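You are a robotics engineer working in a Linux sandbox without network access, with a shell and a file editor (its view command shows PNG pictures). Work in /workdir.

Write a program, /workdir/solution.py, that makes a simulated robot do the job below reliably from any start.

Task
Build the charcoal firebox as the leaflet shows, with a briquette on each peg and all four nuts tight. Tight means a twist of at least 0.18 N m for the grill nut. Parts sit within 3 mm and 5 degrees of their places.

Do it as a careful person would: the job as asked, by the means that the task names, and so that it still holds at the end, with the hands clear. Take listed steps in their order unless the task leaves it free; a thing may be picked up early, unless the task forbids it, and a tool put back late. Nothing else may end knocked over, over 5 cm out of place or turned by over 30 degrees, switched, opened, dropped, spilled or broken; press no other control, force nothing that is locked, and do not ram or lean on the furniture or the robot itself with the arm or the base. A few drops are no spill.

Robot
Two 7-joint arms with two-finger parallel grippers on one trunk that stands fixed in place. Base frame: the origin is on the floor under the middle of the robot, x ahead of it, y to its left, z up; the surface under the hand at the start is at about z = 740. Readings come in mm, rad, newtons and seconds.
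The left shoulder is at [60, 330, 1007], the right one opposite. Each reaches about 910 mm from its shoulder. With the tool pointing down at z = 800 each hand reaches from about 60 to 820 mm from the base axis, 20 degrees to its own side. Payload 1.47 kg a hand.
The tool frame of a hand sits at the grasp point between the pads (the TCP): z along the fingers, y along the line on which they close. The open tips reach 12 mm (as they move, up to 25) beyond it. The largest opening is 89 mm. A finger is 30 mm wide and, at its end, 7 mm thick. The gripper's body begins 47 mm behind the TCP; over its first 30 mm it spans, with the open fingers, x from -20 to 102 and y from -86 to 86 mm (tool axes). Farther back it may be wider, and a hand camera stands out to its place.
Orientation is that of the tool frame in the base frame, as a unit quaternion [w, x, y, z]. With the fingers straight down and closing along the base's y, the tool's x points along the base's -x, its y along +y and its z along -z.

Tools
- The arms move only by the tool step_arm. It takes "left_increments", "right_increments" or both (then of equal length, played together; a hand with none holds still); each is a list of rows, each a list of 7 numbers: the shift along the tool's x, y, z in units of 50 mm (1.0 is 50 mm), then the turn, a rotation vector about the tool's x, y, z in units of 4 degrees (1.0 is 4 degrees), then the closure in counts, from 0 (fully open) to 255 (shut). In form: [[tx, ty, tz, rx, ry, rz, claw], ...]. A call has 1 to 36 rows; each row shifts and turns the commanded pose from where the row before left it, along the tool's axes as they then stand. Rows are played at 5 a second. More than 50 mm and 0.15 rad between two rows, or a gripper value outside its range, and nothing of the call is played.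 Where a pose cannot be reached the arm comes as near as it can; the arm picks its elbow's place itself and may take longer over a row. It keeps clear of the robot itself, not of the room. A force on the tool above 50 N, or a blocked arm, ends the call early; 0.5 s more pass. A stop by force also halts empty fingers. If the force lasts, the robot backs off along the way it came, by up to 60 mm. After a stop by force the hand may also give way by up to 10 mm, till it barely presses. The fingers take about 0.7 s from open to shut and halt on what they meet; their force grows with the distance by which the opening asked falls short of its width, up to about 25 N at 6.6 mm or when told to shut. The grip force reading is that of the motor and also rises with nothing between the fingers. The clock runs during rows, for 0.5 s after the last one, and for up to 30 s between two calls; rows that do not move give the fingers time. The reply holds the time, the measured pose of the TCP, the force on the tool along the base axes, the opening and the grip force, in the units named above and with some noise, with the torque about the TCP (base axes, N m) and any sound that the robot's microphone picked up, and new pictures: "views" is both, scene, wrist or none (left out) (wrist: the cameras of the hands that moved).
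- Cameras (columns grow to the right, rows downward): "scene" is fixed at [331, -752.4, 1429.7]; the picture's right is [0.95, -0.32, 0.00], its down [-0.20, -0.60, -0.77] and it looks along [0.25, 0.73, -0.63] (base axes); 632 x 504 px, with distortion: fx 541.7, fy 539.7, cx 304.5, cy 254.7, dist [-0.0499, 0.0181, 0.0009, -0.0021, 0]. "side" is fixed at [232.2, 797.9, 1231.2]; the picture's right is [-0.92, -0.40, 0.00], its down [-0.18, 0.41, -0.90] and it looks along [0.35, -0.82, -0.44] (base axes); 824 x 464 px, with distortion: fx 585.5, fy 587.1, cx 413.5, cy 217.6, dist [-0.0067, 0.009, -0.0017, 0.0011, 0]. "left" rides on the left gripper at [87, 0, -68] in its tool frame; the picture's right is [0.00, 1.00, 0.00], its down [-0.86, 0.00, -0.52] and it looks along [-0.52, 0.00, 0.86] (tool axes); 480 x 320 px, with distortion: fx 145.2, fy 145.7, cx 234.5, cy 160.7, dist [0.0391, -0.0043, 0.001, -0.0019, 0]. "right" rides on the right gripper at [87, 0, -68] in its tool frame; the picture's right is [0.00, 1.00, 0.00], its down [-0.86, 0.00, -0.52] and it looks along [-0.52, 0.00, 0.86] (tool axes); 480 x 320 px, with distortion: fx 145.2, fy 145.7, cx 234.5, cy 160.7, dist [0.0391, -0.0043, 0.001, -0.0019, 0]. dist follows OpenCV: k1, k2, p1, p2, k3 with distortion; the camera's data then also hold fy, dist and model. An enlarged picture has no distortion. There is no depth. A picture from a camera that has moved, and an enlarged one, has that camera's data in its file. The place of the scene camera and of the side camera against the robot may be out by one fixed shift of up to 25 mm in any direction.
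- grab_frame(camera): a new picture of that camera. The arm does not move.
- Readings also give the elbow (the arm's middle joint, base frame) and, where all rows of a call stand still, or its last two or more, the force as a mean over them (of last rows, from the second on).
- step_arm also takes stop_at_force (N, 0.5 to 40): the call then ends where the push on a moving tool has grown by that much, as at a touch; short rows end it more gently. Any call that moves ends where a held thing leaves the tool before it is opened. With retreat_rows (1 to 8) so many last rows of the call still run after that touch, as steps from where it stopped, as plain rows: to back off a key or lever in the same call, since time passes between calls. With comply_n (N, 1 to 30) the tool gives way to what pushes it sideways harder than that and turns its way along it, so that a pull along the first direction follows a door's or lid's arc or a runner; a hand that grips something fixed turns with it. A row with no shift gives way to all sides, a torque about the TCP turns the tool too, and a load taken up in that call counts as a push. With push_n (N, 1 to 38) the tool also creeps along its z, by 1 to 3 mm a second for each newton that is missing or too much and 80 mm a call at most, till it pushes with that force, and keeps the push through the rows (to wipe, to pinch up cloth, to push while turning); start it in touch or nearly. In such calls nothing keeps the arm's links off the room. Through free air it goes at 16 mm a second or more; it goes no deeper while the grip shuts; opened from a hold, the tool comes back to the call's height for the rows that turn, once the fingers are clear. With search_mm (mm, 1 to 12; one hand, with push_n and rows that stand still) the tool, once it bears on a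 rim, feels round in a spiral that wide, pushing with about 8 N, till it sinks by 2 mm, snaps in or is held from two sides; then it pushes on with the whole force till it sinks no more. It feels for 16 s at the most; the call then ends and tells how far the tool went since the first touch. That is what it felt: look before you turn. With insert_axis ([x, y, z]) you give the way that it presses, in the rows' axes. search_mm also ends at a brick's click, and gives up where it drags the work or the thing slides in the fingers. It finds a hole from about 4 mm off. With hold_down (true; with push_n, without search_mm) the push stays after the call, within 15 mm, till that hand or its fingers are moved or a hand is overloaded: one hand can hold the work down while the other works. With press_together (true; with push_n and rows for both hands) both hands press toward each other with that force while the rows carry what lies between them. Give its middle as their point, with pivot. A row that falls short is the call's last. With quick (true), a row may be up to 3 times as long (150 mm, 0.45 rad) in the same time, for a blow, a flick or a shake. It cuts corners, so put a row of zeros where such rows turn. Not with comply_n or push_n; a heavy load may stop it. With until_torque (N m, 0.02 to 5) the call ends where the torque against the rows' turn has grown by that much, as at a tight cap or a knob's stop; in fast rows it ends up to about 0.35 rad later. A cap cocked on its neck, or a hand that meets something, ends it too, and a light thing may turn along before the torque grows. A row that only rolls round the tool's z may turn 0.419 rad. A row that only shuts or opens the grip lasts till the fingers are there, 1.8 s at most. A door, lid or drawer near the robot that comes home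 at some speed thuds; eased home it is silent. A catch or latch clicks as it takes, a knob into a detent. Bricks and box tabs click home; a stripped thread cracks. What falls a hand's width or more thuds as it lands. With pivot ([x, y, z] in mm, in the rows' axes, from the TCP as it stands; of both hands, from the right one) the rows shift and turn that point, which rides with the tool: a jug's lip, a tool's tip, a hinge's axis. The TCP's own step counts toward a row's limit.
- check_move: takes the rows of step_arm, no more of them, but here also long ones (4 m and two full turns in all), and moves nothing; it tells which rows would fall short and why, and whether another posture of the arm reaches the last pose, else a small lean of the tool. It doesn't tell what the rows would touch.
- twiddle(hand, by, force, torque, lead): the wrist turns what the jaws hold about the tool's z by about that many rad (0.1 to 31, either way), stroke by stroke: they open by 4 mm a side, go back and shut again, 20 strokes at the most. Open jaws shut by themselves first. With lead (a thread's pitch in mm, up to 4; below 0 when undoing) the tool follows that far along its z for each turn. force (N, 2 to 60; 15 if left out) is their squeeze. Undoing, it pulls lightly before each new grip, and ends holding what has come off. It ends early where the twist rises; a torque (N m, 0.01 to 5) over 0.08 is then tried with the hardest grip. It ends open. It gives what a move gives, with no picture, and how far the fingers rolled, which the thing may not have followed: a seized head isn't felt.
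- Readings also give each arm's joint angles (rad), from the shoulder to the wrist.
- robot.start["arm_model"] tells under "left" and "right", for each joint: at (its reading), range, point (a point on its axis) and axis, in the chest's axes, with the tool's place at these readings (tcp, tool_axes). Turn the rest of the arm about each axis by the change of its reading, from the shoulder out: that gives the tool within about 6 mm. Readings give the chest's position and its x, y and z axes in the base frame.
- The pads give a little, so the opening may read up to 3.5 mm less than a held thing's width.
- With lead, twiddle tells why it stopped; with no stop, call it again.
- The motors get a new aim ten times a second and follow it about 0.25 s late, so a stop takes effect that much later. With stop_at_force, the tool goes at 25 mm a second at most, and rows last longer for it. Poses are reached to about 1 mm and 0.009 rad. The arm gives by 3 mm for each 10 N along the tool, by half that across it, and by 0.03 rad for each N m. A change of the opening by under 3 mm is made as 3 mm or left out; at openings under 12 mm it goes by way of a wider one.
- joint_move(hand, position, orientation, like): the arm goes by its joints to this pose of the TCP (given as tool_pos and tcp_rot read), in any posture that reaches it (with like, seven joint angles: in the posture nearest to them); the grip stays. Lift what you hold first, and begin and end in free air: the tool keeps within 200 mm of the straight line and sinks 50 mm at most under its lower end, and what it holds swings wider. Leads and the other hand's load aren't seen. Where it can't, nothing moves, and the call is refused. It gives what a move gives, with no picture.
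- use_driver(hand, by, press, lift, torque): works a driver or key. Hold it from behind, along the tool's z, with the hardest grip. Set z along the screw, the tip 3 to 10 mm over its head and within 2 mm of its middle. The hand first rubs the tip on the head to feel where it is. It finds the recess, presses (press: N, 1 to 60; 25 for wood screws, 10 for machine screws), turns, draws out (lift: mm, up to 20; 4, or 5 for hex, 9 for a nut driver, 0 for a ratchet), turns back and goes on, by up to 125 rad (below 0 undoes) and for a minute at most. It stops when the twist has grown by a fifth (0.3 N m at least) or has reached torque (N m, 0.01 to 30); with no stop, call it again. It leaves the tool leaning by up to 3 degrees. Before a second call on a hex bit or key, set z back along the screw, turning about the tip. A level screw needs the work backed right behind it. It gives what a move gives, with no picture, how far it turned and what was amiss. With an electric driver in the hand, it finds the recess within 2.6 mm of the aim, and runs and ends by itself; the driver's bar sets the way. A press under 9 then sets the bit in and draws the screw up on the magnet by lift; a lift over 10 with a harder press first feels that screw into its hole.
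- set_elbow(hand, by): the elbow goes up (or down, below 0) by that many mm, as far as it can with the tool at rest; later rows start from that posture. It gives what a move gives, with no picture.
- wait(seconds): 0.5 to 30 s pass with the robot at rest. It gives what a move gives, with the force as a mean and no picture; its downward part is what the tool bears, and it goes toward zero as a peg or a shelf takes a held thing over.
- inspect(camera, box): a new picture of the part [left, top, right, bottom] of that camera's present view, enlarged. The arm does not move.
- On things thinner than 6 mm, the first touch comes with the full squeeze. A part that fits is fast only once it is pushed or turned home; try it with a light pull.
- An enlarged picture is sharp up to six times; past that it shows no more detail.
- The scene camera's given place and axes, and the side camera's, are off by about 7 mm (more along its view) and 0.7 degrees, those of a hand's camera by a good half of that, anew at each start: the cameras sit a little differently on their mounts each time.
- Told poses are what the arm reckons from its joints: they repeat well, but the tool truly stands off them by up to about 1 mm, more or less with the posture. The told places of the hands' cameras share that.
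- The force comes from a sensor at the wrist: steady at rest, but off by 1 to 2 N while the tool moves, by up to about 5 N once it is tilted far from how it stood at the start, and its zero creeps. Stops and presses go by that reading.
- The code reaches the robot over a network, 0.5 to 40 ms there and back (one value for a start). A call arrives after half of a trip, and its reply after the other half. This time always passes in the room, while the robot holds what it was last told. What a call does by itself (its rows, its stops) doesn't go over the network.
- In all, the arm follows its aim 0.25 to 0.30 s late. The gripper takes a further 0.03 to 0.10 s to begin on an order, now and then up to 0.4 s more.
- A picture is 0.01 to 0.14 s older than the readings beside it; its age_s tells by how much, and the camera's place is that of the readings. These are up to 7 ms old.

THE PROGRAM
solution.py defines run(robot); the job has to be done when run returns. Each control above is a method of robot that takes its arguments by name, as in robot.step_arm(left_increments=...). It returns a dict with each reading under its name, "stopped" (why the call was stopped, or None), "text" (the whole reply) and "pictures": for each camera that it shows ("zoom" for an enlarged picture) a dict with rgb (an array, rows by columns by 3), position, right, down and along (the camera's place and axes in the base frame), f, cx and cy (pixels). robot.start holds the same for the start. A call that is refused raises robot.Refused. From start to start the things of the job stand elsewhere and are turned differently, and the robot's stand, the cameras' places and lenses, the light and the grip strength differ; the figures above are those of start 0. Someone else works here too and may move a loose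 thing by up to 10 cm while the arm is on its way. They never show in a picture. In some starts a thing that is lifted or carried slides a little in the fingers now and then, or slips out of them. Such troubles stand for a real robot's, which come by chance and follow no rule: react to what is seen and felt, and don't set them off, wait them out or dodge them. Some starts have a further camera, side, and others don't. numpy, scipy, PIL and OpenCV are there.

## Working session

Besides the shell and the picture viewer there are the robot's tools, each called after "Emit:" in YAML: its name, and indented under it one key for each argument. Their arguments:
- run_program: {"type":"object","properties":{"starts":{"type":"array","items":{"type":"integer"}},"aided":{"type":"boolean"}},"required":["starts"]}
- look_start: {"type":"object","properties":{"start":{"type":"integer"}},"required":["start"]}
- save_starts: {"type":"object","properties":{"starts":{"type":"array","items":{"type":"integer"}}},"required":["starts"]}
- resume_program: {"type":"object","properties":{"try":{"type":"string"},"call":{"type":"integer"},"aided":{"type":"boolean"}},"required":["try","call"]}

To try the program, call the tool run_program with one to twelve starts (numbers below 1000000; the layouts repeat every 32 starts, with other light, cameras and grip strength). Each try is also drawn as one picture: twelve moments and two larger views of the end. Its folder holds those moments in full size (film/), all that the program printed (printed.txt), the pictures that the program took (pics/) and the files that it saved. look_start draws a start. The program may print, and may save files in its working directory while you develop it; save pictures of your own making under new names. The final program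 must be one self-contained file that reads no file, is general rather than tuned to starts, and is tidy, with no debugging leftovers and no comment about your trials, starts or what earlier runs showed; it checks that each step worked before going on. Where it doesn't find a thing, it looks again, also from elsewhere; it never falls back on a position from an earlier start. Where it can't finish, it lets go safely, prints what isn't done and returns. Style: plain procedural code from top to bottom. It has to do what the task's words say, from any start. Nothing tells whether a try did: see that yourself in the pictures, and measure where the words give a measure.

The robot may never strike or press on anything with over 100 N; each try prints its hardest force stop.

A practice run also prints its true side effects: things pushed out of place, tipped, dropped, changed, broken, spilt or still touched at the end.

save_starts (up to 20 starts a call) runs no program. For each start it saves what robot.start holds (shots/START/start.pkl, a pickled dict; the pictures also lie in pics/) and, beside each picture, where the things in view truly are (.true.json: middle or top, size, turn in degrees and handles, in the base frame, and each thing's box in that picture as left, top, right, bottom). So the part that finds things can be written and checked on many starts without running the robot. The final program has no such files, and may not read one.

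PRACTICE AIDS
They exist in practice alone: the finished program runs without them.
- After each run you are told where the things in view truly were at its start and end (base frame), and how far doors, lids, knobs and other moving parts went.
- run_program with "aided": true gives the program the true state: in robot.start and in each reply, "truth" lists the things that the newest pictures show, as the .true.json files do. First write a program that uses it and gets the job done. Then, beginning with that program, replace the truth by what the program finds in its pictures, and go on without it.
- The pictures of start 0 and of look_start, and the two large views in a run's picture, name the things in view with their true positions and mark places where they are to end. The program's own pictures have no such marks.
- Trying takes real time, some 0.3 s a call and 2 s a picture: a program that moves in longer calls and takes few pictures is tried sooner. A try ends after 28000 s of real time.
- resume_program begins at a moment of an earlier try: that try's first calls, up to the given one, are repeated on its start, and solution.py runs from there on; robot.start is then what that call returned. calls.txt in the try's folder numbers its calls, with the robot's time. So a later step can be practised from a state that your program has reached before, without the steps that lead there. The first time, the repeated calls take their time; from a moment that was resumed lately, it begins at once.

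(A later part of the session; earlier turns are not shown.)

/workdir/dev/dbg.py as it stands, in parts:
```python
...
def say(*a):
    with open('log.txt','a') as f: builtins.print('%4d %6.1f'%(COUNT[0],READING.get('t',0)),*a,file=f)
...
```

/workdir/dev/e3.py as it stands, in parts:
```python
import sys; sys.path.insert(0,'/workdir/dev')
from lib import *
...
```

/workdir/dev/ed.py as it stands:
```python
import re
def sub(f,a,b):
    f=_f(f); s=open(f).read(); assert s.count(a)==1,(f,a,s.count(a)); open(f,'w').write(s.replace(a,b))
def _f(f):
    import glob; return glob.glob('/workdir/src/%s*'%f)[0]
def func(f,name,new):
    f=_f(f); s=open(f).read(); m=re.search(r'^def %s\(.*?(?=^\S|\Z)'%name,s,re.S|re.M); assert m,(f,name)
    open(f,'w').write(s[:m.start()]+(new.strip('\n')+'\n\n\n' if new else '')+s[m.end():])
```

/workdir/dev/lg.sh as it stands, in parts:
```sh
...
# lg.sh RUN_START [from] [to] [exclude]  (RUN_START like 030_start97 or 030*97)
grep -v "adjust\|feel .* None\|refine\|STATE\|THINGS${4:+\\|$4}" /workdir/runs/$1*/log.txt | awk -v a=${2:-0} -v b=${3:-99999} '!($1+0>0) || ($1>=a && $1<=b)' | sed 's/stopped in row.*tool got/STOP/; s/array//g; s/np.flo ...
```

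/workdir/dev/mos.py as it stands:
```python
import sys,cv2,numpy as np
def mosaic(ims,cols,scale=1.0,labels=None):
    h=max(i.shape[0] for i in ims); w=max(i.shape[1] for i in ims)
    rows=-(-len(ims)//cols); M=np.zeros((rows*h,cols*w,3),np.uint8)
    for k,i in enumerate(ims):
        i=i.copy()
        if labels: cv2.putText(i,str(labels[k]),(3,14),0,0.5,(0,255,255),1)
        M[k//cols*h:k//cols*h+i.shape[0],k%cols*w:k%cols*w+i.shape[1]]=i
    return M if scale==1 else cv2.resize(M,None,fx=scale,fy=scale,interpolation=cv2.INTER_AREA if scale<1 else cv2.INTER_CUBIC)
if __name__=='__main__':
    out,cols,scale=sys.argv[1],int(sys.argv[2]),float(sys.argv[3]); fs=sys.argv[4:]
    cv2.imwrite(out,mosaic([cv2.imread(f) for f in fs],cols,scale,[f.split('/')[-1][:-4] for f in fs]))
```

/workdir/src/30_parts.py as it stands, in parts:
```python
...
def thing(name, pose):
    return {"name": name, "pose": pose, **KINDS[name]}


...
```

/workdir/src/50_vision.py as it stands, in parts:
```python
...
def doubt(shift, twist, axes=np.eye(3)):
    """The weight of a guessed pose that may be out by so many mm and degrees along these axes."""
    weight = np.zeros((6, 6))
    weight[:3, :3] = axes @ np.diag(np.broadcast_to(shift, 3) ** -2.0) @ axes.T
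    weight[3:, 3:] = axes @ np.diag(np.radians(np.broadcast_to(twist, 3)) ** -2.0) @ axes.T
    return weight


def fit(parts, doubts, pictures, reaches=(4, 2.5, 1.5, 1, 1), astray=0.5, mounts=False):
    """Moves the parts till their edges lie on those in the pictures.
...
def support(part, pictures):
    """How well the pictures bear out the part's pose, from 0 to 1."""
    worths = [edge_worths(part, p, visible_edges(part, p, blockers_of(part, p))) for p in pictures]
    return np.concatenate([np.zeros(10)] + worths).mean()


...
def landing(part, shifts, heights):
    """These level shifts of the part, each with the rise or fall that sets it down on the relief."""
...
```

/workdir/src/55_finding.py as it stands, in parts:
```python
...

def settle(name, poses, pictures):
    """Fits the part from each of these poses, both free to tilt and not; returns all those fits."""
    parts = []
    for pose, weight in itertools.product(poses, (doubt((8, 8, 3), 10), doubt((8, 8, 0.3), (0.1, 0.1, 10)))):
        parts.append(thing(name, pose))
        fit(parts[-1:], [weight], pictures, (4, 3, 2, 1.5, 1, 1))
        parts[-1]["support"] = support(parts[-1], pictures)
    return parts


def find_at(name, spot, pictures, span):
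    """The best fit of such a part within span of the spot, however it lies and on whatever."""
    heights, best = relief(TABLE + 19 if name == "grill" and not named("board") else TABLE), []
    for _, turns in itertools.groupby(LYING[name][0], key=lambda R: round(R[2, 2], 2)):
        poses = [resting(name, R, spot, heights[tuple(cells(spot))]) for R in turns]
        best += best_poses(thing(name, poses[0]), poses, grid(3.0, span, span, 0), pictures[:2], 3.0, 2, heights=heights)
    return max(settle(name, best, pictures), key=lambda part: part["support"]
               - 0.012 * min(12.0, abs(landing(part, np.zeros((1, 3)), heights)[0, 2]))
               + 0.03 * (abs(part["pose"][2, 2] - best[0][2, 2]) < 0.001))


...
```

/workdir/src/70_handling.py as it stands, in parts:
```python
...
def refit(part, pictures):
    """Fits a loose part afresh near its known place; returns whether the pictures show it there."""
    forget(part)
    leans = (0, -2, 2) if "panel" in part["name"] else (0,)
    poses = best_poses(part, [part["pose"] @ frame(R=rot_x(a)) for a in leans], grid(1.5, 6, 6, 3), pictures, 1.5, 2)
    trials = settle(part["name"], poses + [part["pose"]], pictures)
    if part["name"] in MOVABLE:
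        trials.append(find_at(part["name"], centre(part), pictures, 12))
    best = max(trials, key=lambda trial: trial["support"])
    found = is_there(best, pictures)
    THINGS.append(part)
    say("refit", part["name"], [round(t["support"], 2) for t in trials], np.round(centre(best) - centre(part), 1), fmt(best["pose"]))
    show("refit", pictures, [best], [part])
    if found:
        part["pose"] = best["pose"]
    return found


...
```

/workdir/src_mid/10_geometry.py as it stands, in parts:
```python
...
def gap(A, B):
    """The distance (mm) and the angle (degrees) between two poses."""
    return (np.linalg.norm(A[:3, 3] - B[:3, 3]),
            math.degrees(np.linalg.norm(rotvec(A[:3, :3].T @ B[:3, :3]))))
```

Emit:
run_program:
  starts: [104,105,106,107,108,109,110,111]

```text
start 104: the program ran to its end; ended at 1339 s after 859 calls; force stops 0; side effects: none; picture: runs/034_start104/film.png
truly, at the start (base frame, mm): cast iron hearth middle [591.0, 126.0, 755.0], turned -92.0 degrees; corner post middle [588.0, 251.0, 810.0], turned -90.0 degrees; corner post middle [650.0, 251.0, 810.0], turned -90.0 degrees; corner post middle [712.0, 251.0, 810.0], turned -90.0 degrees; corner post middle [774.0, 251.0, 810.0], turned -90.0 degrees; side panel middle [682.0, 401.0, 792.0], turned -90.0 degrees; side panel middle [730.0, 401.0, 792.0], turned -90.0 degrees; side panel middle [778.0, 401.0, 792.0], turned -90.0 degrees; front panel middle [629.0, 401.0, 792.0], turned -90.0 degrees; draft slide middle [396.0, 422.0, 744.0], turned -96.0 degrees; ash pan middle [547.0, -50.0, 756.0], turned 115.0 degrees; fire grate middle [512.0, -185.0, 763.0], turned 85.0 degrees; hex briquette middle [693.0, -268.0, 768.0], turned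 148.0 degrees; hex briquette middle [651.0, -201.0, 768.0], turned -72.0 degrees; hex briquette middle [493.0, -327.0, 760.0], turned -124.0 degrees; hex briquette middle [798.0, -203.0, 765.0], turned -123.0 degrees
truly, at the end (base frame, mm): cast iron hearth middle [529.0, 113.0, 755.0], turned -91.0 degrees; corner post middle [589.0, 52.0, 812.0], turned -90.0 degrees; corner post middle [590.0, 172.0, 812.0], turned -90.0 degrees; corner post middle [469.0, 53.0, 812.0], turned -91.0 degrees; corner post middle [470.0, 174.0, 812.0], turned -90.0 degrees; side panel middle [589.0, 112.0, 810.0], turned 89.0 degrees; side panel middle [529.0, 53.0, 810.0], turned 179.0 degrees; side panel middle [531.0, 173.0, 810.0], turned 179.0 degrees; front panel middle [467.0, 115.0, 810.0], turned -91.0 degrees; draft slide middle [459.0, 115.0, 797.0], turned -90.0 degrees; ash pan middle [528.0, 113.0, 774.0], turned 90.0 degrees; fire grate middle [528.0, 113.0, 793.0], turned 89.0 degrees; hex briquette middle [503.0, 87.0, 806.0], turned 151.0 degrees; hex briquette middle [553.0, 137.0, 806.0], turned -31.0 degrees; hex briquette middle [553.0, 88.0, 806.0], turned -91.0 degrees; hex briquette middle [502.0, 139.0, 806.0], turned -151.0 degrees
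Looking again, as the nut is not where it was.
Looking again, as the nut is not where it was.
Looking again, as the nut is not where it was.
Looking again, as the nut is not where it was.
Looking again, as the nut is not where it was.
Looking again, as the nut is not where it was.
Looking again, as the nut is not where it was.
Looking again, as the nut is not where it was.
Looking again, as the nut is not where it was.
Looking again, as the nut is not where it was.
Looking again, as the nut is not where it was.
Looking again, as the nut is not where it was.
Looking again, as the nut is not where it was.
Looking again, as the nut is not where it was.
Looking again, as the nut is not where it was.
Not done: nut, nut, nut, nut.

start 105: the program ran to its end; ended at 1322 s after 866 calls; force stops 0; side effects: none; picture: runs/034_start105/film.png
truly, at the start (base frame, mm): cast iron hearth middle [572.0, -57.0, 755.0], turned -95.0 degrees; corner post middle [587.0, 110.0, 810.0], turned -90.0 degrees; corner post middle [649.0, 110.0, 810.0], turned -90.0 degrees; corner post middle [711.0, 110.0, 810.0], turned -90.0 degrees; corner post middle [773.0, 110.0, 810.0], turned -90.0 degrees; side panel middle [679.0, 260.0, 792.0], turned -90.0 degrees; side panel middle [727.0, 260.0, 792.0], turned -90.0 degrees; side panel middle [775.0, 260.0, 792.0], turned -90.0 degrees; front panel middle [628.0, 260.0, 792.0], turned -90.0 degrees; draft slide middle [564.0, 362.0, 747.0], turned 87.0 degrees; ash pan middle [541.0, -207.0, 756.0], turned -93.0 degrees; fire grate middle [500.0, -324.0, 763.0], turned -175.0 degrees; hex briquette middle [704.0, -454.0, 768.0], turned 50.0 degrees; hex briquette middle [532.0, -486.0, 756.0], turned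 4.0 degrees; hex briquette middle [609.0, -363.0, 768.0], turned 116.0 degrees; hex briquette middle [700.0, -382.0, 768.0], turned -102.0 degrees
truly, at the end (base frame, mm): cast iron hearth middle [534.0, -56.0, 755.0], turned -95.0 degrees; corner post middle [589.0, -121.0, 812.0], turned -96.0 degrees; corner post middle [599.0, -1.0, 812.0], turned -95.0 degrees; corner post middle [469.0, -111.0, 812.0], turned -94.0 degrees; corner post middle [479.0, 9.0, 812.0], turned 176.0 degrees; side panel middle [593.0, -61.0, 810.0], turned -95.0 degrees; side panel middle [529.0, -115.0, 810.0], turned -5.0 degrees; side panel middle [538.0, 4.0, 810.0], turned -5.0 degrees; front panel middle [471.0, -50.0, 810.0], turned -95.0 degrees; draft slide middle [463.0, -50.0, 797.0], turned -95.0 degrees; ash pan middle [534.0, -57.0, 774.0], turned -95.0 degrees; fire grate middle [534.0, -57.0, 793.0], turned -95.0 degrees; hex briquette middle [510.0, -29.0, 806.0], turned 85.0 degrees; hex briquette middle [557.0, -83.0, 806.0], turned 26.0 degrees; hex briquette middle [561.0, -33.0, 806.0], turned 145.0 degrees; hex briquette middle [508.0, -80.0, 806.0], turned -95.0 degrees
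Looking again, as the nut is not where it was.
Looking again, as the nut is not where it was.
Looking again, as the nut is not where it was.
Looking again, as the nut is not where it was.
Looking again, as the nut is not where it was.
Looking again, as the nut is not where it was.
Looking again, as the nut is not where it was.
Looking again, as the nut is not where it was.
Looking again, as the nut is not where it was.
Looking again, as the nut is not where it was.
Looking again, as the nut is not where it was.
Looking again, as the nut is not where it was.
Looking again, as the nut is not where it was.
Looking again, as the nut is not where it was.
Looking again, as the nut is not where it was.
Not done: nut, nut, nut, nut.

start 106: the program ran to its end; ended at 2288 s after 1097 calls; force stops 0; side effects: none; picture: runs/034_start106/film.png
truly, at the start (base frame, mm): cast iron hearth middle [606.0, 11.0, 755.0], turned -108.0 degrees; corner post middle [580.0, 155.0, 810.0], turned -90.0 degrees; corner post middle [642.0, 155.0, 810.0], turned -90.0 degrees; corner post middle [704.0, 155.0, 810.0], turned -90.0 degrees; corner post middle [766.0, 155.0, 810.0], turned -90.0 degrees; side panel middle [672.0, 305.0, 792.0], turned -90.0 degrees; side panel middle [720.0, 305.0, 792.0], turned -90.0 degrees; side panel middle [767.0, 305.0, 792.0], turned -90.0 degrees; front panel middle [621.0, 305.0, 792.0], turned -90.0 degrees; draft slide middle [586.0, 422.0, 747.0], turned -87.0 degrees; ash pan middle [537.0, -155.0, 756.0], turned -90.0 degrees; fire grate middle [537.0, -276.0, 766.0], turned -90.0 degrees; hex briquette middle [563.0, -366.0, 768.0], turned -8.0 degrees; hex briquette middle [634.0, -335.0, 768.0], turned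 -165.0 degrees; hex briquette middle [563.0, -428.0, 760.0], turned 115.0 degrees; hex briquette middle [807.0, -284.0, 764.0], turned -20.0 degrees
truly, at the end (base frame, mm): cast iron hearth middle [550.0, 21.0, 755.0], turned -109.0 degrees; corner post middle [587.0, -55.0, 812.0], turned -112.0 degrees; corner post middle [626.0, 58.0, 812.0], turned -113.0 degrees; corner post middle [473.0, -17.0, 812.0], turned -111.0 degrees; corner post middle [513.0, 97.0, 812.0], turned -113.0 degrees; side panel middle [607.0, 1.0, 810.0], turned -108.0 degrees; side panel middle [531.0, -36.0, 810.0], turned -18.0 degrees; side panel middle [570.0, 77.0, 810.0], turned -19.0 degrees; front panel middle [490.0, 41.0, 810.0], turned -109.0 degrees; draft slide middle [483.0, 43.0, 797.0], turned -109.0 degrees; ash pan middle [551.0, 20.0, 774.0], turned -109.0 degrees; fire grate middle [550.0, 21.0, 793.0], turned -109.0 degrees; hex briquette middle [566.0, -11.0, 806.0], turned 11.0 degrees; hex briquette middle [518.0, 4.0, 806.0], turned -168.0 degrees; hex briquette middle [582.0, 36.0, 806.0], turned -170.0 degrees; hex briquette middle [536.0, 52.0, 806.0], turned -49.0 degrees
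Looking again, as the nut is not where it was.
Looking again, as the nut is not where it was.
Looking again, as the nut is not where it was.
Looking again, as the nut is not where it was.
Looking again, as the nut is not where it was.
Looking again, as the nut is not where it was.
Looking again, as the nut is not where it was.
Looking again, as the nut is not where it was.
Looking again, as the nut is not where it was.
Looking again, as the nut is not where it was.
Looking again, as the nut is not where it was.
Looking again, as the nut is not where it was.
Looking again, as the nut is not where it was.
The firebox is built and its four nuts are tight.

start 107: the program ran to its end; ended at 1945 s after 1198 calls; force stops 0; side effects: none; picture: runs/034_start107/film.png
truly, at the start (base frame, mm): cast iron hearth middle [582.0, 184.0, 755.0], turned -91.0 degrees; corner post middle [580.0, 305.0, 810.0], turned -90.0 degrees; corner post middle [642.0, 305.0, 810.0], turned -90.0 degrees; corner post middle [704.0, 305.0, 810.0], turned -90.0 degrees; corner post middle [766.0, 305.0, 810.0], turned -90.0 degrees; side panel middle [671.0, 455.0, 792.0], turned -90.0 degrees; side panel middle [719.0, 455.0, 792.0], turned -90.0 degrees; side panel middle [767.0, 455.0, 792.0], turned -90.0 degrees; front panel middle [621.0, 455.0, 792.0], turned -90.0 degrees; draft slide middle [592.0, 603.0, 744.0], turned -43.0 degrees; ash pan middle [494.0, 4.0, 756.0], turned 70.0 degrees; fire grate middle [537.0, -126.0, 766.0], turned -90.0 degrees; hex briquette middle [473.0, -227.0, 765.0], turned 52.0 degrees; hex briquette middle [672.0, -277.0, 760.0], turned 177.0 degrees; hex briquette middle [805.0, -171.0, 764.0], turned 96.0 degrees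; hex briquette middle [596.0, -227.0, 768.0], turned 43.0 degrees
truly, at the end (base frame, mm): cast iron hearth middle [533.0, 185.0, 755.0], turned -91.0 degrees; corner post middle [591.0, 124.0, 812.0], turned -95.0 degrees; corner post middle [594.0, 243.0, 812.0], turned -91.0 degrees; corner post middle [471.0, 126.0, 812.0], turned -91.0 degrees; corner post middle [474.0, 246.0, 812.0], turned -92.0 degrees; side panel middle [593.0, 184.0, 810.0], turned 89.0 degrees; side panel middle [530.0, 125.0, 810.0], turned 179.0 degrees; side panel middle [534.0, 245.0, 810.0], turned 179.0 degrees; front panel middle [470.0, 185.0, 810.0], turned -91.0 degrees; draft slide middle [461.0, 185.0, 797.0], turned -91.0 degrees; ash pan middle [532.0, 185.0, 774.0], turned 89.0 degrees; fire grate middle [532.0, 184.0, 793.0], turned -91.0 degrees; hex briquette middle [557.0, 159.0, 806.0], turned 90.0 degrees; hex briquette middle [507.0, 158.0, 806.0], turned 149.0 degrees; hex briquette middle [508.0, 209.0, 806.0], turned 89.0 degrees; hex briquette middle [557.0, 210.0, 806.0], turned 88.0 degrees
Looking again, as the briquette is not where it was.
Looking again, as the briquette is not where it was.
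Looking again, as the briquette is not where it was.
Looking again, as the briquette is not where it was.
Looking again, as the slide is not where it was.
Looking again, as the slide is not where it was.
Looking again, as the slide is not where it was.
Looking again, as the slide is not where it was.
Looking again, as the slide is not where it was.
Looking again, as the slide slipped out of the fingers.
Trying again, as the slide would not go in.
Looking again, as the nut is not where it was.
Looking again, as the nut is not where it was.
Looking again, as the nut is not where it was.
Looking again, as the nut is not where it was.
Looking again, as the nut is not where it was.
Looking again, as the nut is not where it was.
Looking again, as the nut is not where it was.
Looking again, as the nut is not where it was.
Looking again, as the nut is not where it was.
Looking again, as the nut is not where it was.
Looking again, as the nut is not where it was.
Looking again, as the nut is not where it was.
Looking again, as the nut is not where it was.
Looking again, as the nut is not where it was.
Looking again, as the nut is not where it was.
Looking again, as the nut is not where it was.
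Looking again, as the nut is not where it was.
Looking again, as the nut is not where it was.
Looking again, as the nut is not where it was.
Looking again, as the nut is not where it was.
Not done: nut, nut, nut.

start 108: the program ran to its end; ended at 1732 s after 1109 calls; force stops 0; side effects: none; picture: runs/034_start108/film.png
truly, at the start (base frame, mm): cast iron hearth middle [574.0, 61.0, 755.0], turned -99.0 degrees; corner post middle [598.0, 194.0, 810.0], turned -90.0 degrees; corner post middle [660.0, 194.0, 810.0], turned -90.0 degrees; corner post middle [722.0, 194.0, 810.0], turned -90.0 degrees; corner post middle [784.0, 194.0, 810.0], turned -90.0 degrees; side panel middle [690.0, 344.0, 792.0], turned -90.0 degrees; side panel middle [738.0, 344.0, 792.0], turned -90.0 degrees; side panel middle [786.0, 344.0, 792.0], turned -90.0 degrees; front panel middle [639.0, 344.0, 792.0], turned -90.0 degrees; draft slide middle [518.0, 317.0, 752.0], turned -74.0 degrees; ash pan middle [526.0, -102.0, 756.0], turned -88.0 degrees; fire grate middle [481.0, -231.0, 763.0], turned 73.0 degrees; hex briquette middle [447.0, -332.0, 756.0], turned -90.0 degrees; hex briquette middle [656.0, -367.0, 760.0], turned -75.0 degrees; hex briquette middle [618.0, -279.0, 768.0], turned 103.0 degrees; hex briquette middle [770.0, -260.0, 768.0], turned -180.0 degrees
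truly, at the end (base frame, mm): cast iron hearth middle [560.0, 63.0, 755.0], turned -100.0 degrees; corner post middle [609.0, -6.0, 812.0], turned -103.0 degrees; corner post middle [629.0, 112.0, 812.0], turned -98.0 degrees; corner post middle [490.0, 13.0, 812.0], turned -99.0 degrees; corner post middle [510.0, 132.0, 812.0], turned -10.0 degrees; side panel middle [620.0, 54.0, 810.0], turned 81.0 degrees; side panel middle [549.0, 4.0, 810.0], turned 171.0 degrees; side panel middle [570.0, 122.0, 810.0], turned 171.0 degrees; front panel middle [497.0, 73.0, 810.0], turned -99.0 degrees; draft slide middle [489.0, 74.0, 797.0], turned -99.0 degrees; ash pan middle [561.0, 63.0, 774.0], turned -100.0 degrees; fire grate middle [560.0, 63.0, 793.0], turned 80.0 degrees; hex briquette middle [580.0, 36.0, 806.0], turned 20.0 degrees; hex briquette middle [532.0, 43.0, 806.0], turned -100.0 degrees; hex briquette middle [590.0, 84.0, 806.0], turned 139.0 degrees; hex briquette middle [539.0, 94.0, 806.0], turned -99.0 degrees
Looking again, as the nut is not where it was.
Looking again, as the nut is not where it was.
Looking again, as the nut is not where it was.
Looking again, as the nut is not where it was.
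Looking again, as the nut is not where it was.
Looking again, as the briquette is not where it was.
Looking again, as the briquette is not where it was.
Looking again, as the briquette is not where it was.
Looking again, as the briquette is not where it was.
Looking again, as the briquette is not where it was.
Looking again, as the briquette is not where it was.
Looking again, as the briquette is not where it was.
Looking again, as the briquette is not where it was.
Looking again, as the briquette is not under the hand.
Looking again, as the briquette is not where it was.
Looking again, as the briquette is not where it was.
Looking again, as the slide is not where it was.
Looking again, as the nut is not where it was.
Looking again, as the nut is not where it was.
Looking again, as the nut is not where it was.
Looking again, as the nut is not where it was.
Looking again, as the nut is not where it was.
Looking again, as the nut is not where it was.
Looking again, as the nut is not where it was.
Looking again, as the nut is not where it was.
Looking again, as the nut is not where it was.
Looking again, as the nut is not where it was.
Looking again, as the nut is not where it was.
Looking again, as the nut is not where it was.
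Looking again, as the nut is not where it was.
Looking again, as the nut is not where it was.
Looking again, as the nut is not where it was.
Looking again, as the nut is not where it was.
Not done: nut, nut, nut.

start 109: the program ran to its end; ended at 1449 s after 996 calls; force stops 0; side effects: none; picture: runs/034_start109/film.png
truly, at the start (base frame, mm): cast iron hearth middle [675.0, 123.0, 755.0], turned -172.0 degrees; corner post middle [580.0, 255.0, 810.0], turned -90.0 degrees; corner post middle [642.0, 255.0, 810.0], turned -90.0 degrees; corner post middle [704.0, 255.0, 810.0], turned -90.0 degrees; corner post middle [766.0, 255.0, 810.0], turned -90.0 degrees; side panel middle [672.0, 405.0, 792.0], turned -90.0 degrees; side panel middle [720.0, 405.0, 792.0], turned -90.0 degrees; side panel middle [768.0, 405.0, 792.0], turned -90.0 degrees; front panel middle [621.0, 405.0, 792.0], turned -90.0 degrees; draft slide middle [561.0, 381.0, 757.0], turned -64.0 degrees; ash pan middle [504.0, -36.0, 756.0], turned 54.0 degrees; fire grate middle [485.0, -180.0, 763.0], turned 22.0 degrees; hex briquette middle [781.0, -324.0, 760.0], turned -86.0 degrees; hex briquette middle [504.0, -301.0, 765.0], turned -104.0 degrees; hex briquette middle [589.0, -302.0, 764.0], turned 26.0 degrees; hex briquette middle [730.0, -270.0, 768.0], turned 178.0 degrees
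truly, at the end (base frame, mm): cast iron hearth middle [549.0, 117.0, 755.0], turned -171.0 degrees; corner post middle [618.0, 67.0, 812.0], turned -81.0 degrees; corner post middle [599.0, 185.0, 812.0], turned -80.0 degrees; corner post middle [499.0, 49.0, 812.0], turned -80.0 degrees; corner post middle [481.0, 167.0, 812.0], turned -81.0 degrees; side panel middle [608.0, 127.0, 810.0], turned 99.0 degrees; side panel middle [559.0, 58.0, 810.0], turned -171.0 degrees; side panel middle [540.0, 176.0, 810.0], turned -171.0 degrees; front panel middle [487.0, 108.0, 810.0], turned -81.0 degrees; draft slide middle [479.0, 107.0, 797.0], turned -81.0 degrees; ash pan middle [550.0, 116.0, 774.0], turned 99.0 degrees; fire grate middle [550.0, 115.0, 793.0], turned 9.0 degrees; hex briquette middle [522.0, 137.0, 806.0], turned -81.0 degrees; hex briquette middle [580.0, 95.0, 806.0], turned -20.0 degrees; hex briquette middle [570.0, 144.0, 806.0], turned 159.0 degrees; hex briquette middle [530.0, 88.0, 806.0], turned 157.0 degrees
Looking again, as the ash pan is not where it was.
Looking again, as the ash pan is not where it was.
Looking again, as the briquette is not under the hand.
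Looking again, as the briquette is not where it was.
Looking again, as the nut is not where it was.
Looking again, as the nut is not where it was.
Looking again, as the nut is not where it was.
Looking again, as the nut is not where it was.
Looking again, as the nut is not where it was.
Looking again, as the nut is not where it was.
Looking again, as the nut is not where it was.
Looking again, as the nut is not where it was.
Looking again, as the nut is not where it was.
Looking again, as the nut is not where it was.
Looking again, as the nut is not where it was.
Looking again, as the nut is not where it was.
Looking again, as the nut is not where it was.
Looking again, as the nut is not where it was.
Looking again, as the nut is not where it was.
Not done: nut, nut, nut, nut.

start 110: the program ran to its end; ended at 1215 s after 839 calls; force stops 0; side effects: none; picture: runs/034_start110/film.png
truly, at the start (base frame, mm): cast iron hearth middle [662.0, -35.0, 755.0], turned -100.0 degrees; corner post middle [630.0, 105.0, 810.0], turned -90.0 degrees; corner post middle [692.0, 105.0, 810.0], turned -90.0 degrees; corner post middle [754.0, 105.0, 810.0], turned -90.0 degrees; corner post middle [816.0, 105.0, 810.0], turned -90.0 degrees; side panel middle [722.0, 255.0, 792.0], turned -90.0 degrees; side panel middle [770.0, 255.0, 792.0], turned -90.0 degrees; side panel middle [818.0, 255.0, 792.0], turned -90.0 degrees; front panel middle [671.0, 255.0, 792.0], turned -90.0 degrees; draft slide middle [618.0, 255.0, 773.0], turned -90.0 degrees; ash pan middle [538.0, -202.0, 756.0], turned 163.0 degrees; fire grate middle [538.0, -348.0, 763.0], turned 15.0 degrees; hex briquette middle [547.0, -479.0, 756.0], turned -2.0 degrees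; hex briquette middle [781.0, -478.0, 760.0], turned 159.0 degrees; hex briquette middle [670.0, -478.0, 760.0], turned 42.0 degrees; hex briquette middle [737.0, -355.0, 768.0], turned -107.0 degrees
truly, at the end (base frame, mm): cast iron hearth middle [535.0, -22.0, 755.0], turned -103.0 degrees; corner post middle [581.0, -93.0, 812.0], turned -104.0 degrees; corner post middle [607.0, 23.0, 812.0], turned -103.0 degrees; corner post middle [463.0, -67.0, 812.0], turned -102.0 degrees; corner post middle [490.0, 50.0, 812.0], turned -103.0 degrees; side panel middle [594.0, -35.0, 810.0], turned -103.0 degrees; side panel middle [522.0, -80.0, 810.0], turned -13.0 degrees; side panel middle [549.0, 36.0, 810.0], turned -13.0 degrees; front panel middle [474.0, -7.0, 810.0], turned -103.0 degrees; draft slide middle [467.0, -5.0, 797.0], turned -103.0 degrees; ash pan middle [535.0, -21.0, 774.0], turned 167.0 degrees; fire grate middle [536.0, -21.0, 793.0], turned 78.0 degrees; hex briquette middle [555.0, -52.0, 806.0], turned 77.0 degrees; hex briquette middle [516.0, 8.0, 806.0], turned -163.0 degrees; hex briquette middle [565.0, -2.0, 806.0], turned 77.0 degrees; hex briquette middle [506.0, -40.0, 806.0], turned -102.0 degrees
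Looking again, as the grate is not where it was.
Looking again, as the front panel is not where it was.
Looking again, as the slide is not where it was.
Looking again, as the nut is not where it was.
Looking again, as the nut is not where it was.
Looking again, as the nut is not where it was.
Looking again, as the nut is not where it was.
Looking again, as the nut is not where it was.
Looking again, as the nut is not where it was.
Looking again, as the nut is not where it was.
Looking again, as the nut is not where it was.
Looking again, as the nut is not where it was.
Looking again, as the nut is not where it was.
Looking again, as the nut is not where it was.
Looking again, as the nut is not where it was.
Looking again, as the nut is not where it was.
Looking again, as the nut is not where it was.
Looking again, as the nut is not where it was.
Not done: nut, nut, nut, nut.

start 111: the program ran to its end; ended at 1373 s after 845 calls; force stops 0; side effects: none; picture: runs/034_start111/film.png
truly, at the start (base frame, mm): cast iron hearth middle [682.0, 0.0, 755.0], turned -85.0 degrees; corner post middle [630.0, 155.0, 810.0], turned -90.0 degrees; corner post middle [692.0, 155.0, 810.0], turned -90.0 degrees; corner post middle [754.0, 155.0, 810.0], turned -90.0 degrees; corner post middle [816.0, 155.0, 810.0], turned -90.0 degrees; side panel middle [722.0, 305.0, 792.0], turned -90.0 degrees; side panel middle [770.0, 305.0, 792.0], turned -90.0 degrees; side panel middle [817.0, 305.0, 792.0], turned -90.0 degrees; front panel middle [671.0, 305.0, 792.0], turned -90.0 degrees; draft slide middle [568.0, 338.0, 752.0], turned -179.0 degrees; ash pan middle [558.0, -144.0, 756.0], turned 1.0 degrees; fire grate middle [596.0, -268.0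, 766.0], turned -81.0 degrees; hex briquette middle [589.0, -374.0, 768.0], turned 166.0 degrees; hex briquette middle [668.0, -428.0, 760.0], turned -111.0 degrees; hex briquette middle [530.0, -415.0, 760.0], turned 64.0 degrees; hex briquette middle [727.0, -308.0, 768.0], turned 71.0 degrees
truly, at the end (base frame, mm): cast iron hearth middle [559.0, -2.0, 755.0], turned -87.0 degrees; corner post middle [622.0, -59.0, 812.0], turned -87.0 degrees; corner post middle [616.0, 61.0, 812.0], turned -87.0 degrees; corner post middle [501.0, -65.0, 812.0], turned -177.0 degrees; corner post middle [496.0, 55.0, 812.0], turned -87.0 degrees; side panel middle [619.0, 1.0, 810.0], turned -87.0 degrees; side panel middle [561.0, -62.0, 810.0], turned 3.0 degrees; side panel middle [557.0, 58.0, 810.0], turned 2.0 degrees; front panel middle [497.0, -5.0, 810.0], turned -88.0 degrees; draft slide middle [602.0, 305.0, 752.0], turned -90.0 degrees; ash pan middle [558.0, -1.0, 774.0], turned 3.0 degrees; fire grate middle [558.0, -1.0, 793.0], turned 3.0 degrees; hex briquette middle [581.0, 25.0, 806.0], turned -147.0 degrees; hex briquette middle [535.0, -28.0, 806.0], turned -86.0 degrees; hex briquette middle [584.0, -24.0, 806.0], turned 92.0 degrees; hex briquette middle [532.0, 24.0, 806.0], turned 93.0 degrees
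Looking again, as the briquette is not where it was.
Looking again, as the front panel is not where it was.
Looking again, as the slide is not where it was.
Looking again, as the slide is not where it was.
Looking again, as the slide is not where it was.
Looking again, as the slide is not where it was.
Looking again, as the slide is not where it was.
Looking again, as the slide is not where it was.
Looking again, as the slide is not where it was.
Looking again, as the slide is not where it was.
Trying again, as a call was refused: it found no way there; nothing moved.
Looking again, as the slide is not where it was.
Looking again, as the slide is not where it was.
Looking again, as the slide is not where it was.
Looking again, as the slide is not where it was.
Not done: slide, grill, nut, nut, nut, nut.
```

```bash
cd /workdir; grep -n "not where" -B4 runs/034_start104/log.txt | head -24 | cut -c1-220; grep -n "not where" -B3 runs/034_start111/log.txt | head -16 | cut -c1-220
```

```text
830- 614  943.9 TEXT left hand out of reach, approached as far as the arm can: row 1
831- 614  943.9 elbow left [0.307, -0.26, 0.642, 2.813, -0.953, 0.255, 0.688]
832- 616  946.3 there nut 0.27 0.42
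833- 616  946.3 refit nut [0.62, 0.63, 0.62, 0.63, 0.63] [-0.3 -0.1 -0.5] [360.2  -0.1 740. ] tilt 0.0 yaw -1.9
834: 616  946.3 PRINT Looking again, as the nut is not where it was.
--
842- 629  966.5 TEXT left hand out of reach, approached as far as the arm can: row 1
843- 629  966.5 elbow left [0.216, -0.283, 0.749, 2.824, -0.864, 0.232, 0.627]
844- 631  968.8 there nut 0.25 0.42
845- 631  968.8 refit nut [0.63, 0.63, 0.63, 0.63, 0.64] [0.1 0.3 0.2] [360.6  -0.1 740.2] tilt 1.6 yaw -2.9
846: 631  968.8 PRINT Looking again, as the nut is not where it was.
--
852- 643  989.7 TEXT left hand out of reach, approached as far as the arm can: row 1
853- 643  989.7 elbow left [0.133, -0.298, 0.836, 2.827, -0.81, 0.206, 0.588]
854- 645  992.1 there nut 0.28 0.42
855- 645  992.1 refit nut [0.63, 0.63, 0.63, 0.63, 0.64] [0.  0.3 0.2] [360.2  -0.1 739.9] tilt 0.0 yaw -1.9
856: 645  992.1 PRINT Looking again, as the nut is not where it was.
--
860- 653 1003.3 find nut 0.75 0.94 [360.2  -0.3 740. ] tilt 0.0 yaw 0.4
861- 653 1003.3 STATE advance nut
862- 658 1012.3 there nut 0.28 0.42
863- 658 1012.3 refit nut [0.63, 0.63, 0.63, 0.63, 0.63] [0.1 0.2 0.2] [360.3  -0.  740.2] tilt 0.6 yaw -1.8
864: 658 1012.3 PRINT Looking again, as the nut is not where it was.
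--
304- 209  309.8 elbow right [0.243, 0.686, 0.489, 1.417, -0.335, 1.121, -0.307]
305- 213  316.5 there briquette 0.41 0.42
306- 213  316.5 refit briquette [0.66, 0.64, 0.66, 0.64, 0.66] [ 0.2  0.1 -1.3] [ 668.1 -428.6  738.6] tilt 0.2 yaw 9.6
307: 213  316.5 PRINT Looking again, as the briquette is not where it was.
--
704- 506  714.7 STATE advance front panel
705- 510  722.2 there front panel 0.32 0.42
706- 510  722.2 refit front panel [0.31, 0.3, 0.33, 0.3, 0.26, 0.25] [ 5.9 -6.5  4. ] [681.4 300.3 751.7] tilt 4.0 yaw -89.9
707: 510  722.2 PRINT Looking again, as the front panel is not where it was.
--
756- 548  777.7 STATE advance slide
757- 552  790.1 there slide 0.39 0.42
758- 552  790.1 refit slide [0.45, 0.45, 0.41, 0.41, 0.68] [11.2 -0.1  0.2] [578.6 311.3 748.8] tilt 65.0 yaw -180.0
759: 552  790.1 PRINT Looking again, as the slide is not where it was.
--
807- 590  848.5 STATE advance slide
```

```bash
cd /workdir && cat > /tmp/e.py <<'EOF'
import sys; sys.path.insert(0,'/workdir/dev')
from ed import *
func('50','refine','''
def fitted(part, pose, weight, pictures, reaches, astray=0.5):
    """A trial fit of the part from this pose, with how well the pictures bear it out."""
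    kept, part["pose"] = part["pose"], pose
    fit([part], [weight], pictures, reaches, astray)
    trial = dict(part, support=support(part, pictures), shifts=[picture["shift"] for picture in pictures])
    part["pose"] = kept
    return trial


def best_of(trials, pictures, bonus=lambda trial: 0.0):
    """The best of the trial fits; the pictures' cameras are put where that fit has them."""
    best = max(trials, key=lambda trial: trial["support"] + bonus(trial))
    for picture, shift in zip(pictures, best["shifts"]):
        picture["shift"] = shift
    return best


def refine(part, weight, poses, pictures, astray=0.5, reaches=(2.5, 1.5, 1, 1)):
    """Fits the part from its pose and from these others, and keeps the fit that is borne out best."""
    trials = [fitted(part, pose, weight, pictures, reaches, astray) for pose in [part["pose"]] + poses]
    best = best_of(trials, pictures, lambda trial: 0.04 * (trial is trials[0]))
    say("refine", part["name"], [(round(float(t["support"]), 2), round(float(gap(t["pose"], trials[0]["pose"])[0]), 1)) for t in trials])
    part.update(pose=best["pose"], support=best["support"])
    return part["support"]
''')
func('55','settle','''
def settle(name, poses, pictures):
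    """Trial fits of such a part from each of these poses, both free to tilt and not."""
    weights = doubt((8, 8, 3), 10), doubt((8, 8, 0.3), (0.1, 0.1, 10))
    return [fitted(thing(name, pose), pose, weight, pictures, (4, 3, 2, 1.5, 1, 1)) for pose in poses for weight in weights]
''')
sub('55','''    return max(settle(name, best, pictures), key=lambda part: part["support"]
               - 0.012 * min(12.0, abs(landing(part, np.zeros((1, 3)), heights)[0, 2]))
               + 0.03 * (abs(part["pose"][2, 2] - best[0][2, 2]) < 0.001))
''','''    return best_of(settle(name, best, pictures), pictures,
                   lambda part: 0.03 * (abs(part["pose"][2, 2] - best[0][2, 2]) < 0.001)
                   - 0.012 * min(12.0, abs(landing(part, np.zeros((1, 3)), heights)[0, 2])))
''')
sub('70','''max(trials, key=lambda trial: trial["support"])''','best_of(trials, pictures)')
EOF
python /tmp/e.py; ls runs/034_start111/v051* runs/034_start110/*refit*; grep -h "front panel" runs/034_start110/log.txt | grep "refit\|near" | cut -c1-200;  python dev/mos.py pics/a.png 1 1 runs/034_start111/v0510_refit.jpg runs/034_start111/v0552_refit.jpg
```

```text
runs/034_start110/case_0072_refit.pkl
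runs/034_start110/case_0102_refit.pkl
runs/034_start110/case_0113_refit.pkl
runs/034_start110/case_0146_refit.pkl
runs/034_start110/case_0180_refit.pkl
runs/034_start110/case_0209_refit.pkl
runs/034_start110/case_0245_refit.pkl
runs/034_start110/case_0281_refit.pkl
runs/034_start110/case_0310_refit.pkl
runs/034_start110/case_0342_refit.pkl
runs/034_start110/case_0374_refit.pkl
runs/034_start110/case_0406_refit.pkl
runs/034_start110/case_0439_refit.pkl
runs/034_start110/case_0473_refit.pkl
runs/034_start110/case_0506_refit.pkl
runs/034_start110/case_0516_refit.pkl
runs/034_start110/case_0549_refit.pkl
runs/034_start110/case_0563_refit.pkl
runs/034_start110/case_0600_refit.pkl
runs/034_start110/case_0638_refit.pkl
runs/034_start110/case_0649_refit.pkl
runs/034_start110/case_0659_refit.pkl
runs/034_start110/case_0671_refit.pkl
runs/034_start110/case_0681_refit.pkl
runs/034_start110/case_0700_refit.pkl
runs/034_start110/case_0705_refit.pkl
runs/034_start110/case_0716_refit.pkl
runs/034_start110/case_0727_refit.pkl
runs/034_start110/case_0739_refit.pkl
runs/034_start110/case_0751_refit.pkl
runs/034_start110/case_0770_refit.pkl
runs/034_start110/case_0774_refit.pkl
runs/034_start110/case_0786_refit.pkl
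runs/034_start110/case_0796_refit.pkl
runs/034_start110/case_0808_refit.pkl
runs/034_start110/case_0818_refit.pkl
runs/034_start110/case_0837_refit.pkl
runs/034_start110/v0072_refit.jpg
runs/034_start110/v0102_refit.jpg
runs/034_start110/v0113_refit.jpg
runs/034_start110/v0146_refit.jpg
runs/034_start110/v0180_refit.jpg
runs/034_start110/v0209_refit.jpg
runs/034_start110/v0245_refit.jpg
runs/034_start110/v0281_refit.jpg
runs/034_start110/v0310_refit.jpg
runs/034_start110/v0342_refit.jpg
runs/034_start110/v0374_refit.jpg
runs/034_start110/v0406_refit.jpg
runs/034_start110/v0439_refit.jpg
runs/034_start110/v0473_refit.jpg
runs/034_start110/v0506_refit.jpg
runs/034_start110/v0516_refit.jpg
runs/034_start110/v0549_refit.jpg
runs/034_start110/v0563_refit.jpg
runs/034_start110/v0600_refit.jpg
runs/034_start110/v0638_refit.jpg
runs/034_start110/v0649_refit.jpg
runs/034_start110/v0659_refit.jpg
runs/034_start110/v0671_refit.jpg
runs/034_start110/v0681_refit.jpg
runs/034_start110/v0700_refit.jpg
runs/034_start110/v0705_refit.jpg
runs/034_start110/v0716_refit.jpg
runs/034_start110/v0727_refit.jpg
runs/034_start110/v0739_refit.jpg
runs/034_start110/v0751_refit.jpg
runs/034_start110/v0770_refit.jpg
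runs/034_start110/v0774_refit.jpg
runs/034_start110/v0786_refit.jpg
runs/034_start110/v0796_refit.jpg
runs/034_start110/v0808_refit.jpg
runs/034_start110/v0818_refit.jpg
runs/034_start110/v0837_refit.jpg
runs/034_start111/v0510_refit.jpg
  28   43.6 near front panel 0.57 [674.1 255.5 747.8] tilt 1.7 yaw -90.0
 506  723.1 refit front panel [0.28, 0.26, 0.24, 0.24, 0.18, 0.17] [ 4.5 -6.   2.4] [680.2 250.9 750.4] tilt 4.4 yaw -90.2
 512  731.3 near front panel 0.22 [674.5 255.8 747.7] tilt 1.7 yaw -90.1
 516  738.9 refit front panel [0.6, 0.6, 0.6, 0.48, 0.6, 0.6] [-0.2 -0.3  0.1] [689.1 255.6 748.1] tilt 0.0 yaw -90.2
```

View /workdir/pics/a.png

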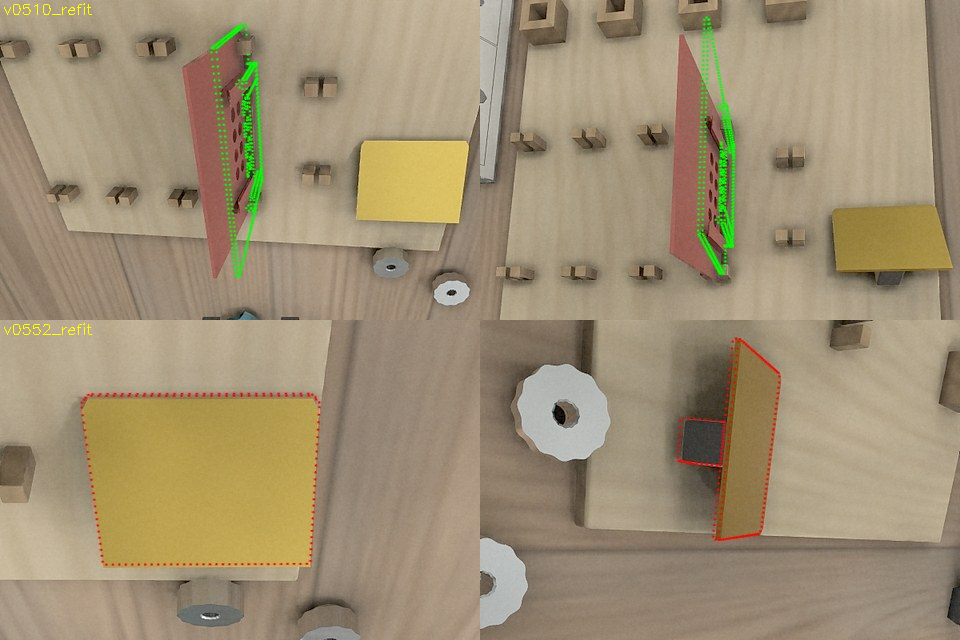

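```bash
cd /workdir && grep -v "refine\|STATE\|adjust" runs/034_start111/log.txt | awk '$1>=400 && $1<=510' | grep -v "peck\|room\|short\|there" | sed 's/stopped in row.*tool got/STOP/; s/array//g; s/np.float64//g; s/  */ /g' | cut -c1-200
```

```text
 400 562.7 grip [-0.1 0. -0.2] [-0.1 0.1 -0.1]
 400 562.7 build [0.91 0.1 ] 0.55 [0.68] [-0.3 0.9 0. ] []
 401 565.0 feel left None [-0.4 0.1 -0.2] [ 0.2 -0.3 -0.8]
 402 565.7 feel left None [-0.4 -0. 0.3] [ 0.1 -0.3 -0.9]
 403 568.0 feel left None [0.5 0.4 0.4] [-0.2 -0.2 -1.2]
 404 568.7 feel left None [ 0.1 -0.4 -0.5] [ 0. -0.2 -1. ]
 405 570.5 feel left None [ 0.2 -0.3 1.6] [-0.6 0.2 3. ]
 409 572.5 build [0.27 0.08] 0.56 [0.72] [-0.5 0.9 -0.1] []
 409 572.5 seat post 0.72 0.6 0.2
 409 572.5 STEP 10 side panel
 413 579.4 refit side panel [0.7, 0.69, 0.55, 0.52, 0.7, 0.69] [-0.3 -0.2 1.4] [721.9 304.8 749.2] tilt 1.8 yaw -90.1
 413 579.4 plan side panel left 4.7 18 [719.5 304.9 827.6] tilt 1.8 yaw 89.9 hearth [618.5 1.5 845.2] tilt 0.1 yaw 92.8
 416 584.4 feel left None [-0. 0. -0.8] [-0.2 -0.4 0.1]
 417 584.4 last look 0.68 [0.3 0.1]
 418 585.4 feel left None [-0.7 0. -0.5] [ 0.2 -0.2 0.2]
 419 587.1 feel left None [0.1 0.5 0.3] [ 0. -0.3 0.3]
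 420 588.5 feel left None [ 0.4 -0.2 0.1] [-0.2 -0.1 0.3]
 421 589.8 shut 1.9 2
 422 591.5 feel left None [-0.1 -0.1 0.3] [ 0.1 0.1 -1.1]
 424 592.4 grip [-0.2 0.3 -0.2] [ 0.3 -0.6 0. ]
 427 599.9 feel left None [ 0.4 0.2 -0.1] [ 0.6 -0.4 -1. ]
 430 604.3 grip [0.2 0. 0.2] [-0.1 0.2 -0. ]
 430 604.3 build [0.48 0.2 ] 0.61 [0.58, 0.69, 0.67] [-0.7 0.2 0.1] [([ 0.5, -0.4, -0.2]), ([-1.3, 1.1, -1. ])]
 431 606.9 feel left None [-0.1 0.5 0.1] [-0.1 -0.3 -1. ]
 432 607.6 feel left None [ 0.1 -0.2 -0.4] [-0.1 -0.6 -1.1]
 433 609.9 feel left None [-0.4 0.1 -0.1] [ 0.3 -0.3 -1. ]
 434 614.5 feel left None [ 0.2 -0.1 1.6] [ 0. -0.6 -1.2]
 435 616.6 feel left None [ 0.6 -0.5 2.5] [-1.5 1.1 3.9]
 439 619.1 build [0.43 0.25] 0.62 [0.79] [-0.7 0.9 -0.2] []
 439 619.1 seat side panel 0.79 0.7 0.1
 439 619.1 STEP 11 side panel
 443 626.1 refit side panel [0.71, 0.71, 0.56, 0.53, 0.71, 0.71] [-0.3 -0.3 1.1] [770. 304.6 748.9] tilt 1.7 yaw -90.1
 443 626.1 plan side panel left 10.4 18 [767.6 304.7 827.3] tilt 1.7 yaw 89.9 hearth [561.2 -61.3 845.2] tilt 0.2 yaw -177.2
 446 631.0 feel left None [-0.1 0.4 -0.1] [ 0.4 -0.1 0.4]
 447 631.0 last look 0.66 [0.4 0. ]
 448 632.0 feel left None [ 0.4 -0.6 1.4] [ 0.5 -0.4 0.5]
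 449 633.9 feel left None [-0.6 0.4 -1.3] [-0.2 -0.2 0. ]
 450 635.0 feel left None [-0.4 0.3 0.4] [-0.2 0.2 0.2]
 451 636.2 shut 1.9 2
 452 637.9 feel left None [-0.6 -0.5 0.1] [ 0.2 -0.2 -1.1]
 454 638.8 grip [ 0.2 0. -0.1] [ 0.2 -0.1 -0.1]
 457 648.6 feel left None [0.3 0.3 0.4] [ 0.4 -0.2 -1.1]
 460 651.6 grip [0. 0.2 0.5] [-0.1 0.4 -0. ]
 460 651.6 build [0.66 0.09] 0.61 [0.57, 0.62, 0.68] [-0.7 1.3 -0.1] [([-0. , -0.7, -0.1]), ([ 0.2, 0.2, -0.1])]
 461 654.5 feel left None [-0.3 -0.6 0.1] [ 0. -0.4 -1. ]
 462 655.3 feel left None [0.2 0.8 0.1] [ 0.3 -0.3 -1.3]
 463 656.0 feel left None [ 0.2 0.4 -0.1] [ 0.3 -0.3 -1.3]
 464 656.7 feel left None [-0.1 -0.8 0.6] [ 0.1 -0.2 -1.6]
 465 657.4 feel left None [-0.7 0.1 -0.5] [ 0.1 -0.3 -1.5]
 466 659.8 feel left None [ 0.5 -0.1 -0.5] [ 0.2 0.1 -1.3]
 467 664.3 feel left None [ 0.2 -1. 0.4] [ 0.1 0. -1.3]
 468 666.2 feel left None [ 0.1 -0.4 2.3] [ 0.7 -0.6 0.9]
 472 668.3 build [0.51 0.04] 0.61 [0.76] [-0.3 1.3 -0. ] []
 472 668.3 seat side panel 0.76 0.3 0.1
 472 668.3 STEP 12 side panel
 476 675.7 refit side panel [0.72, 0.72, 0.57, 0.53, 0.72, 0.72] [-0.2 -0.2 1. ] [818.1 304.7 748.9] tilt 1.8 yaw -90.0
 476 675.7 plan side panel left 23.0 20 [811.4 304.8 844.8] tilt 14.8 yaw 90.0 hearth [556.1 58.6 863.3] tilt 0.0 yaw -177.2
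 479 680.8 feel left None [-0.5 1.1 -0.8] [ 0.5 -0.2 0.1]
 480 680.8 last look 0.68 [0.3 0.1]
 481 681.9 feel left None [ 0. -1.2 0.1] [ 0.6 -0.4 0.3]
 482 682.6 feel left None [0.1 0.3 0.3] [ 0.5 -0.3 0.1]
 483 684.5 feel left None [ 0.3 0.7 -1. ] [ 0. -0.1 0.4]
 484 685.6 feel left None [0.8 0. 0.5] [ 0.2 -0.2 -0.5]
 485 686.8 shut 4.4 2
 486 688.6 feel left None [ 1.4 -0.5 -0.9] [ 0.5 -0.1 -1.9]
 488 689.6 grip [-0. 0. -0.1] [-0.1 0. 0. ]
 490 695.5 feel left None [ 0.1 0.1 -0.4] [ 0.6 -0.2 -1.2]
 491 696.5 TEXT right hand out of reach, approached as far as the arm can: row 1
 491 696.5 elbow right [0.7, -0.223, -0.764, 2.18, 0.733, 1.077, 0.34]
 494 697.8 grip [-0.2 0.1 0.4] [0. 1. 0.1]
 494 697.8 build [1. 0.02] 0.63 [0.55, 0.64, 0.71] [-1.4 1. -0.1] [([-1.3, -2. , -0.5]), ([ 0.3, -0.8, -0.3])]
 495 700.6 feel left None [-0.3 -0.5 -0.7] [ 0.3 -0.2 -1.1]
 496 701.3 feel left None [0.3 0.9 0.4] [ 0.4 -0.3 -1. ]
 497 702.0 feel left None [ 0.1 -0.6 0.7] [ 0.5 -0.1 -1.6]
 498 702.7 feel left None [-0.6 0.6 -0.5] [ 0. -0.2 -1.2]
 499 703.5 feel left None [ 0.3 -0.3 -0. ] [ 0.4 -0.7 -1. ]
 500 705.8 feel left None [ 0. -0.3 -0.1] [-0.1 0. -1.3]
 501 710.3 feel left None [-0.4 -0.1 0.9] [ 0.1 -0.1 -1.1]
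 502 712.2 feel left None [0.4 0. 2.2] [-1.7 -0.1 2.5]
 506 714.7 build [0.71 0.15] 0.59 [0.77] [-0.7 0.4 0.1] []
 506 714.7 seat side panel 0.77 1.2 1.1
 506 714.7 STEP 13 front panel
 510 722.2 refit front panel [0.31, 0.3, 0.33, 0.3, 0.26, 0.25] [ 5.9 -6.5 4. ] [681.4 300.3 751.7] tilt 4.0 yaw -89.9
 510 722.2 PRINT Looking again, as the front panel is not where it was.
```

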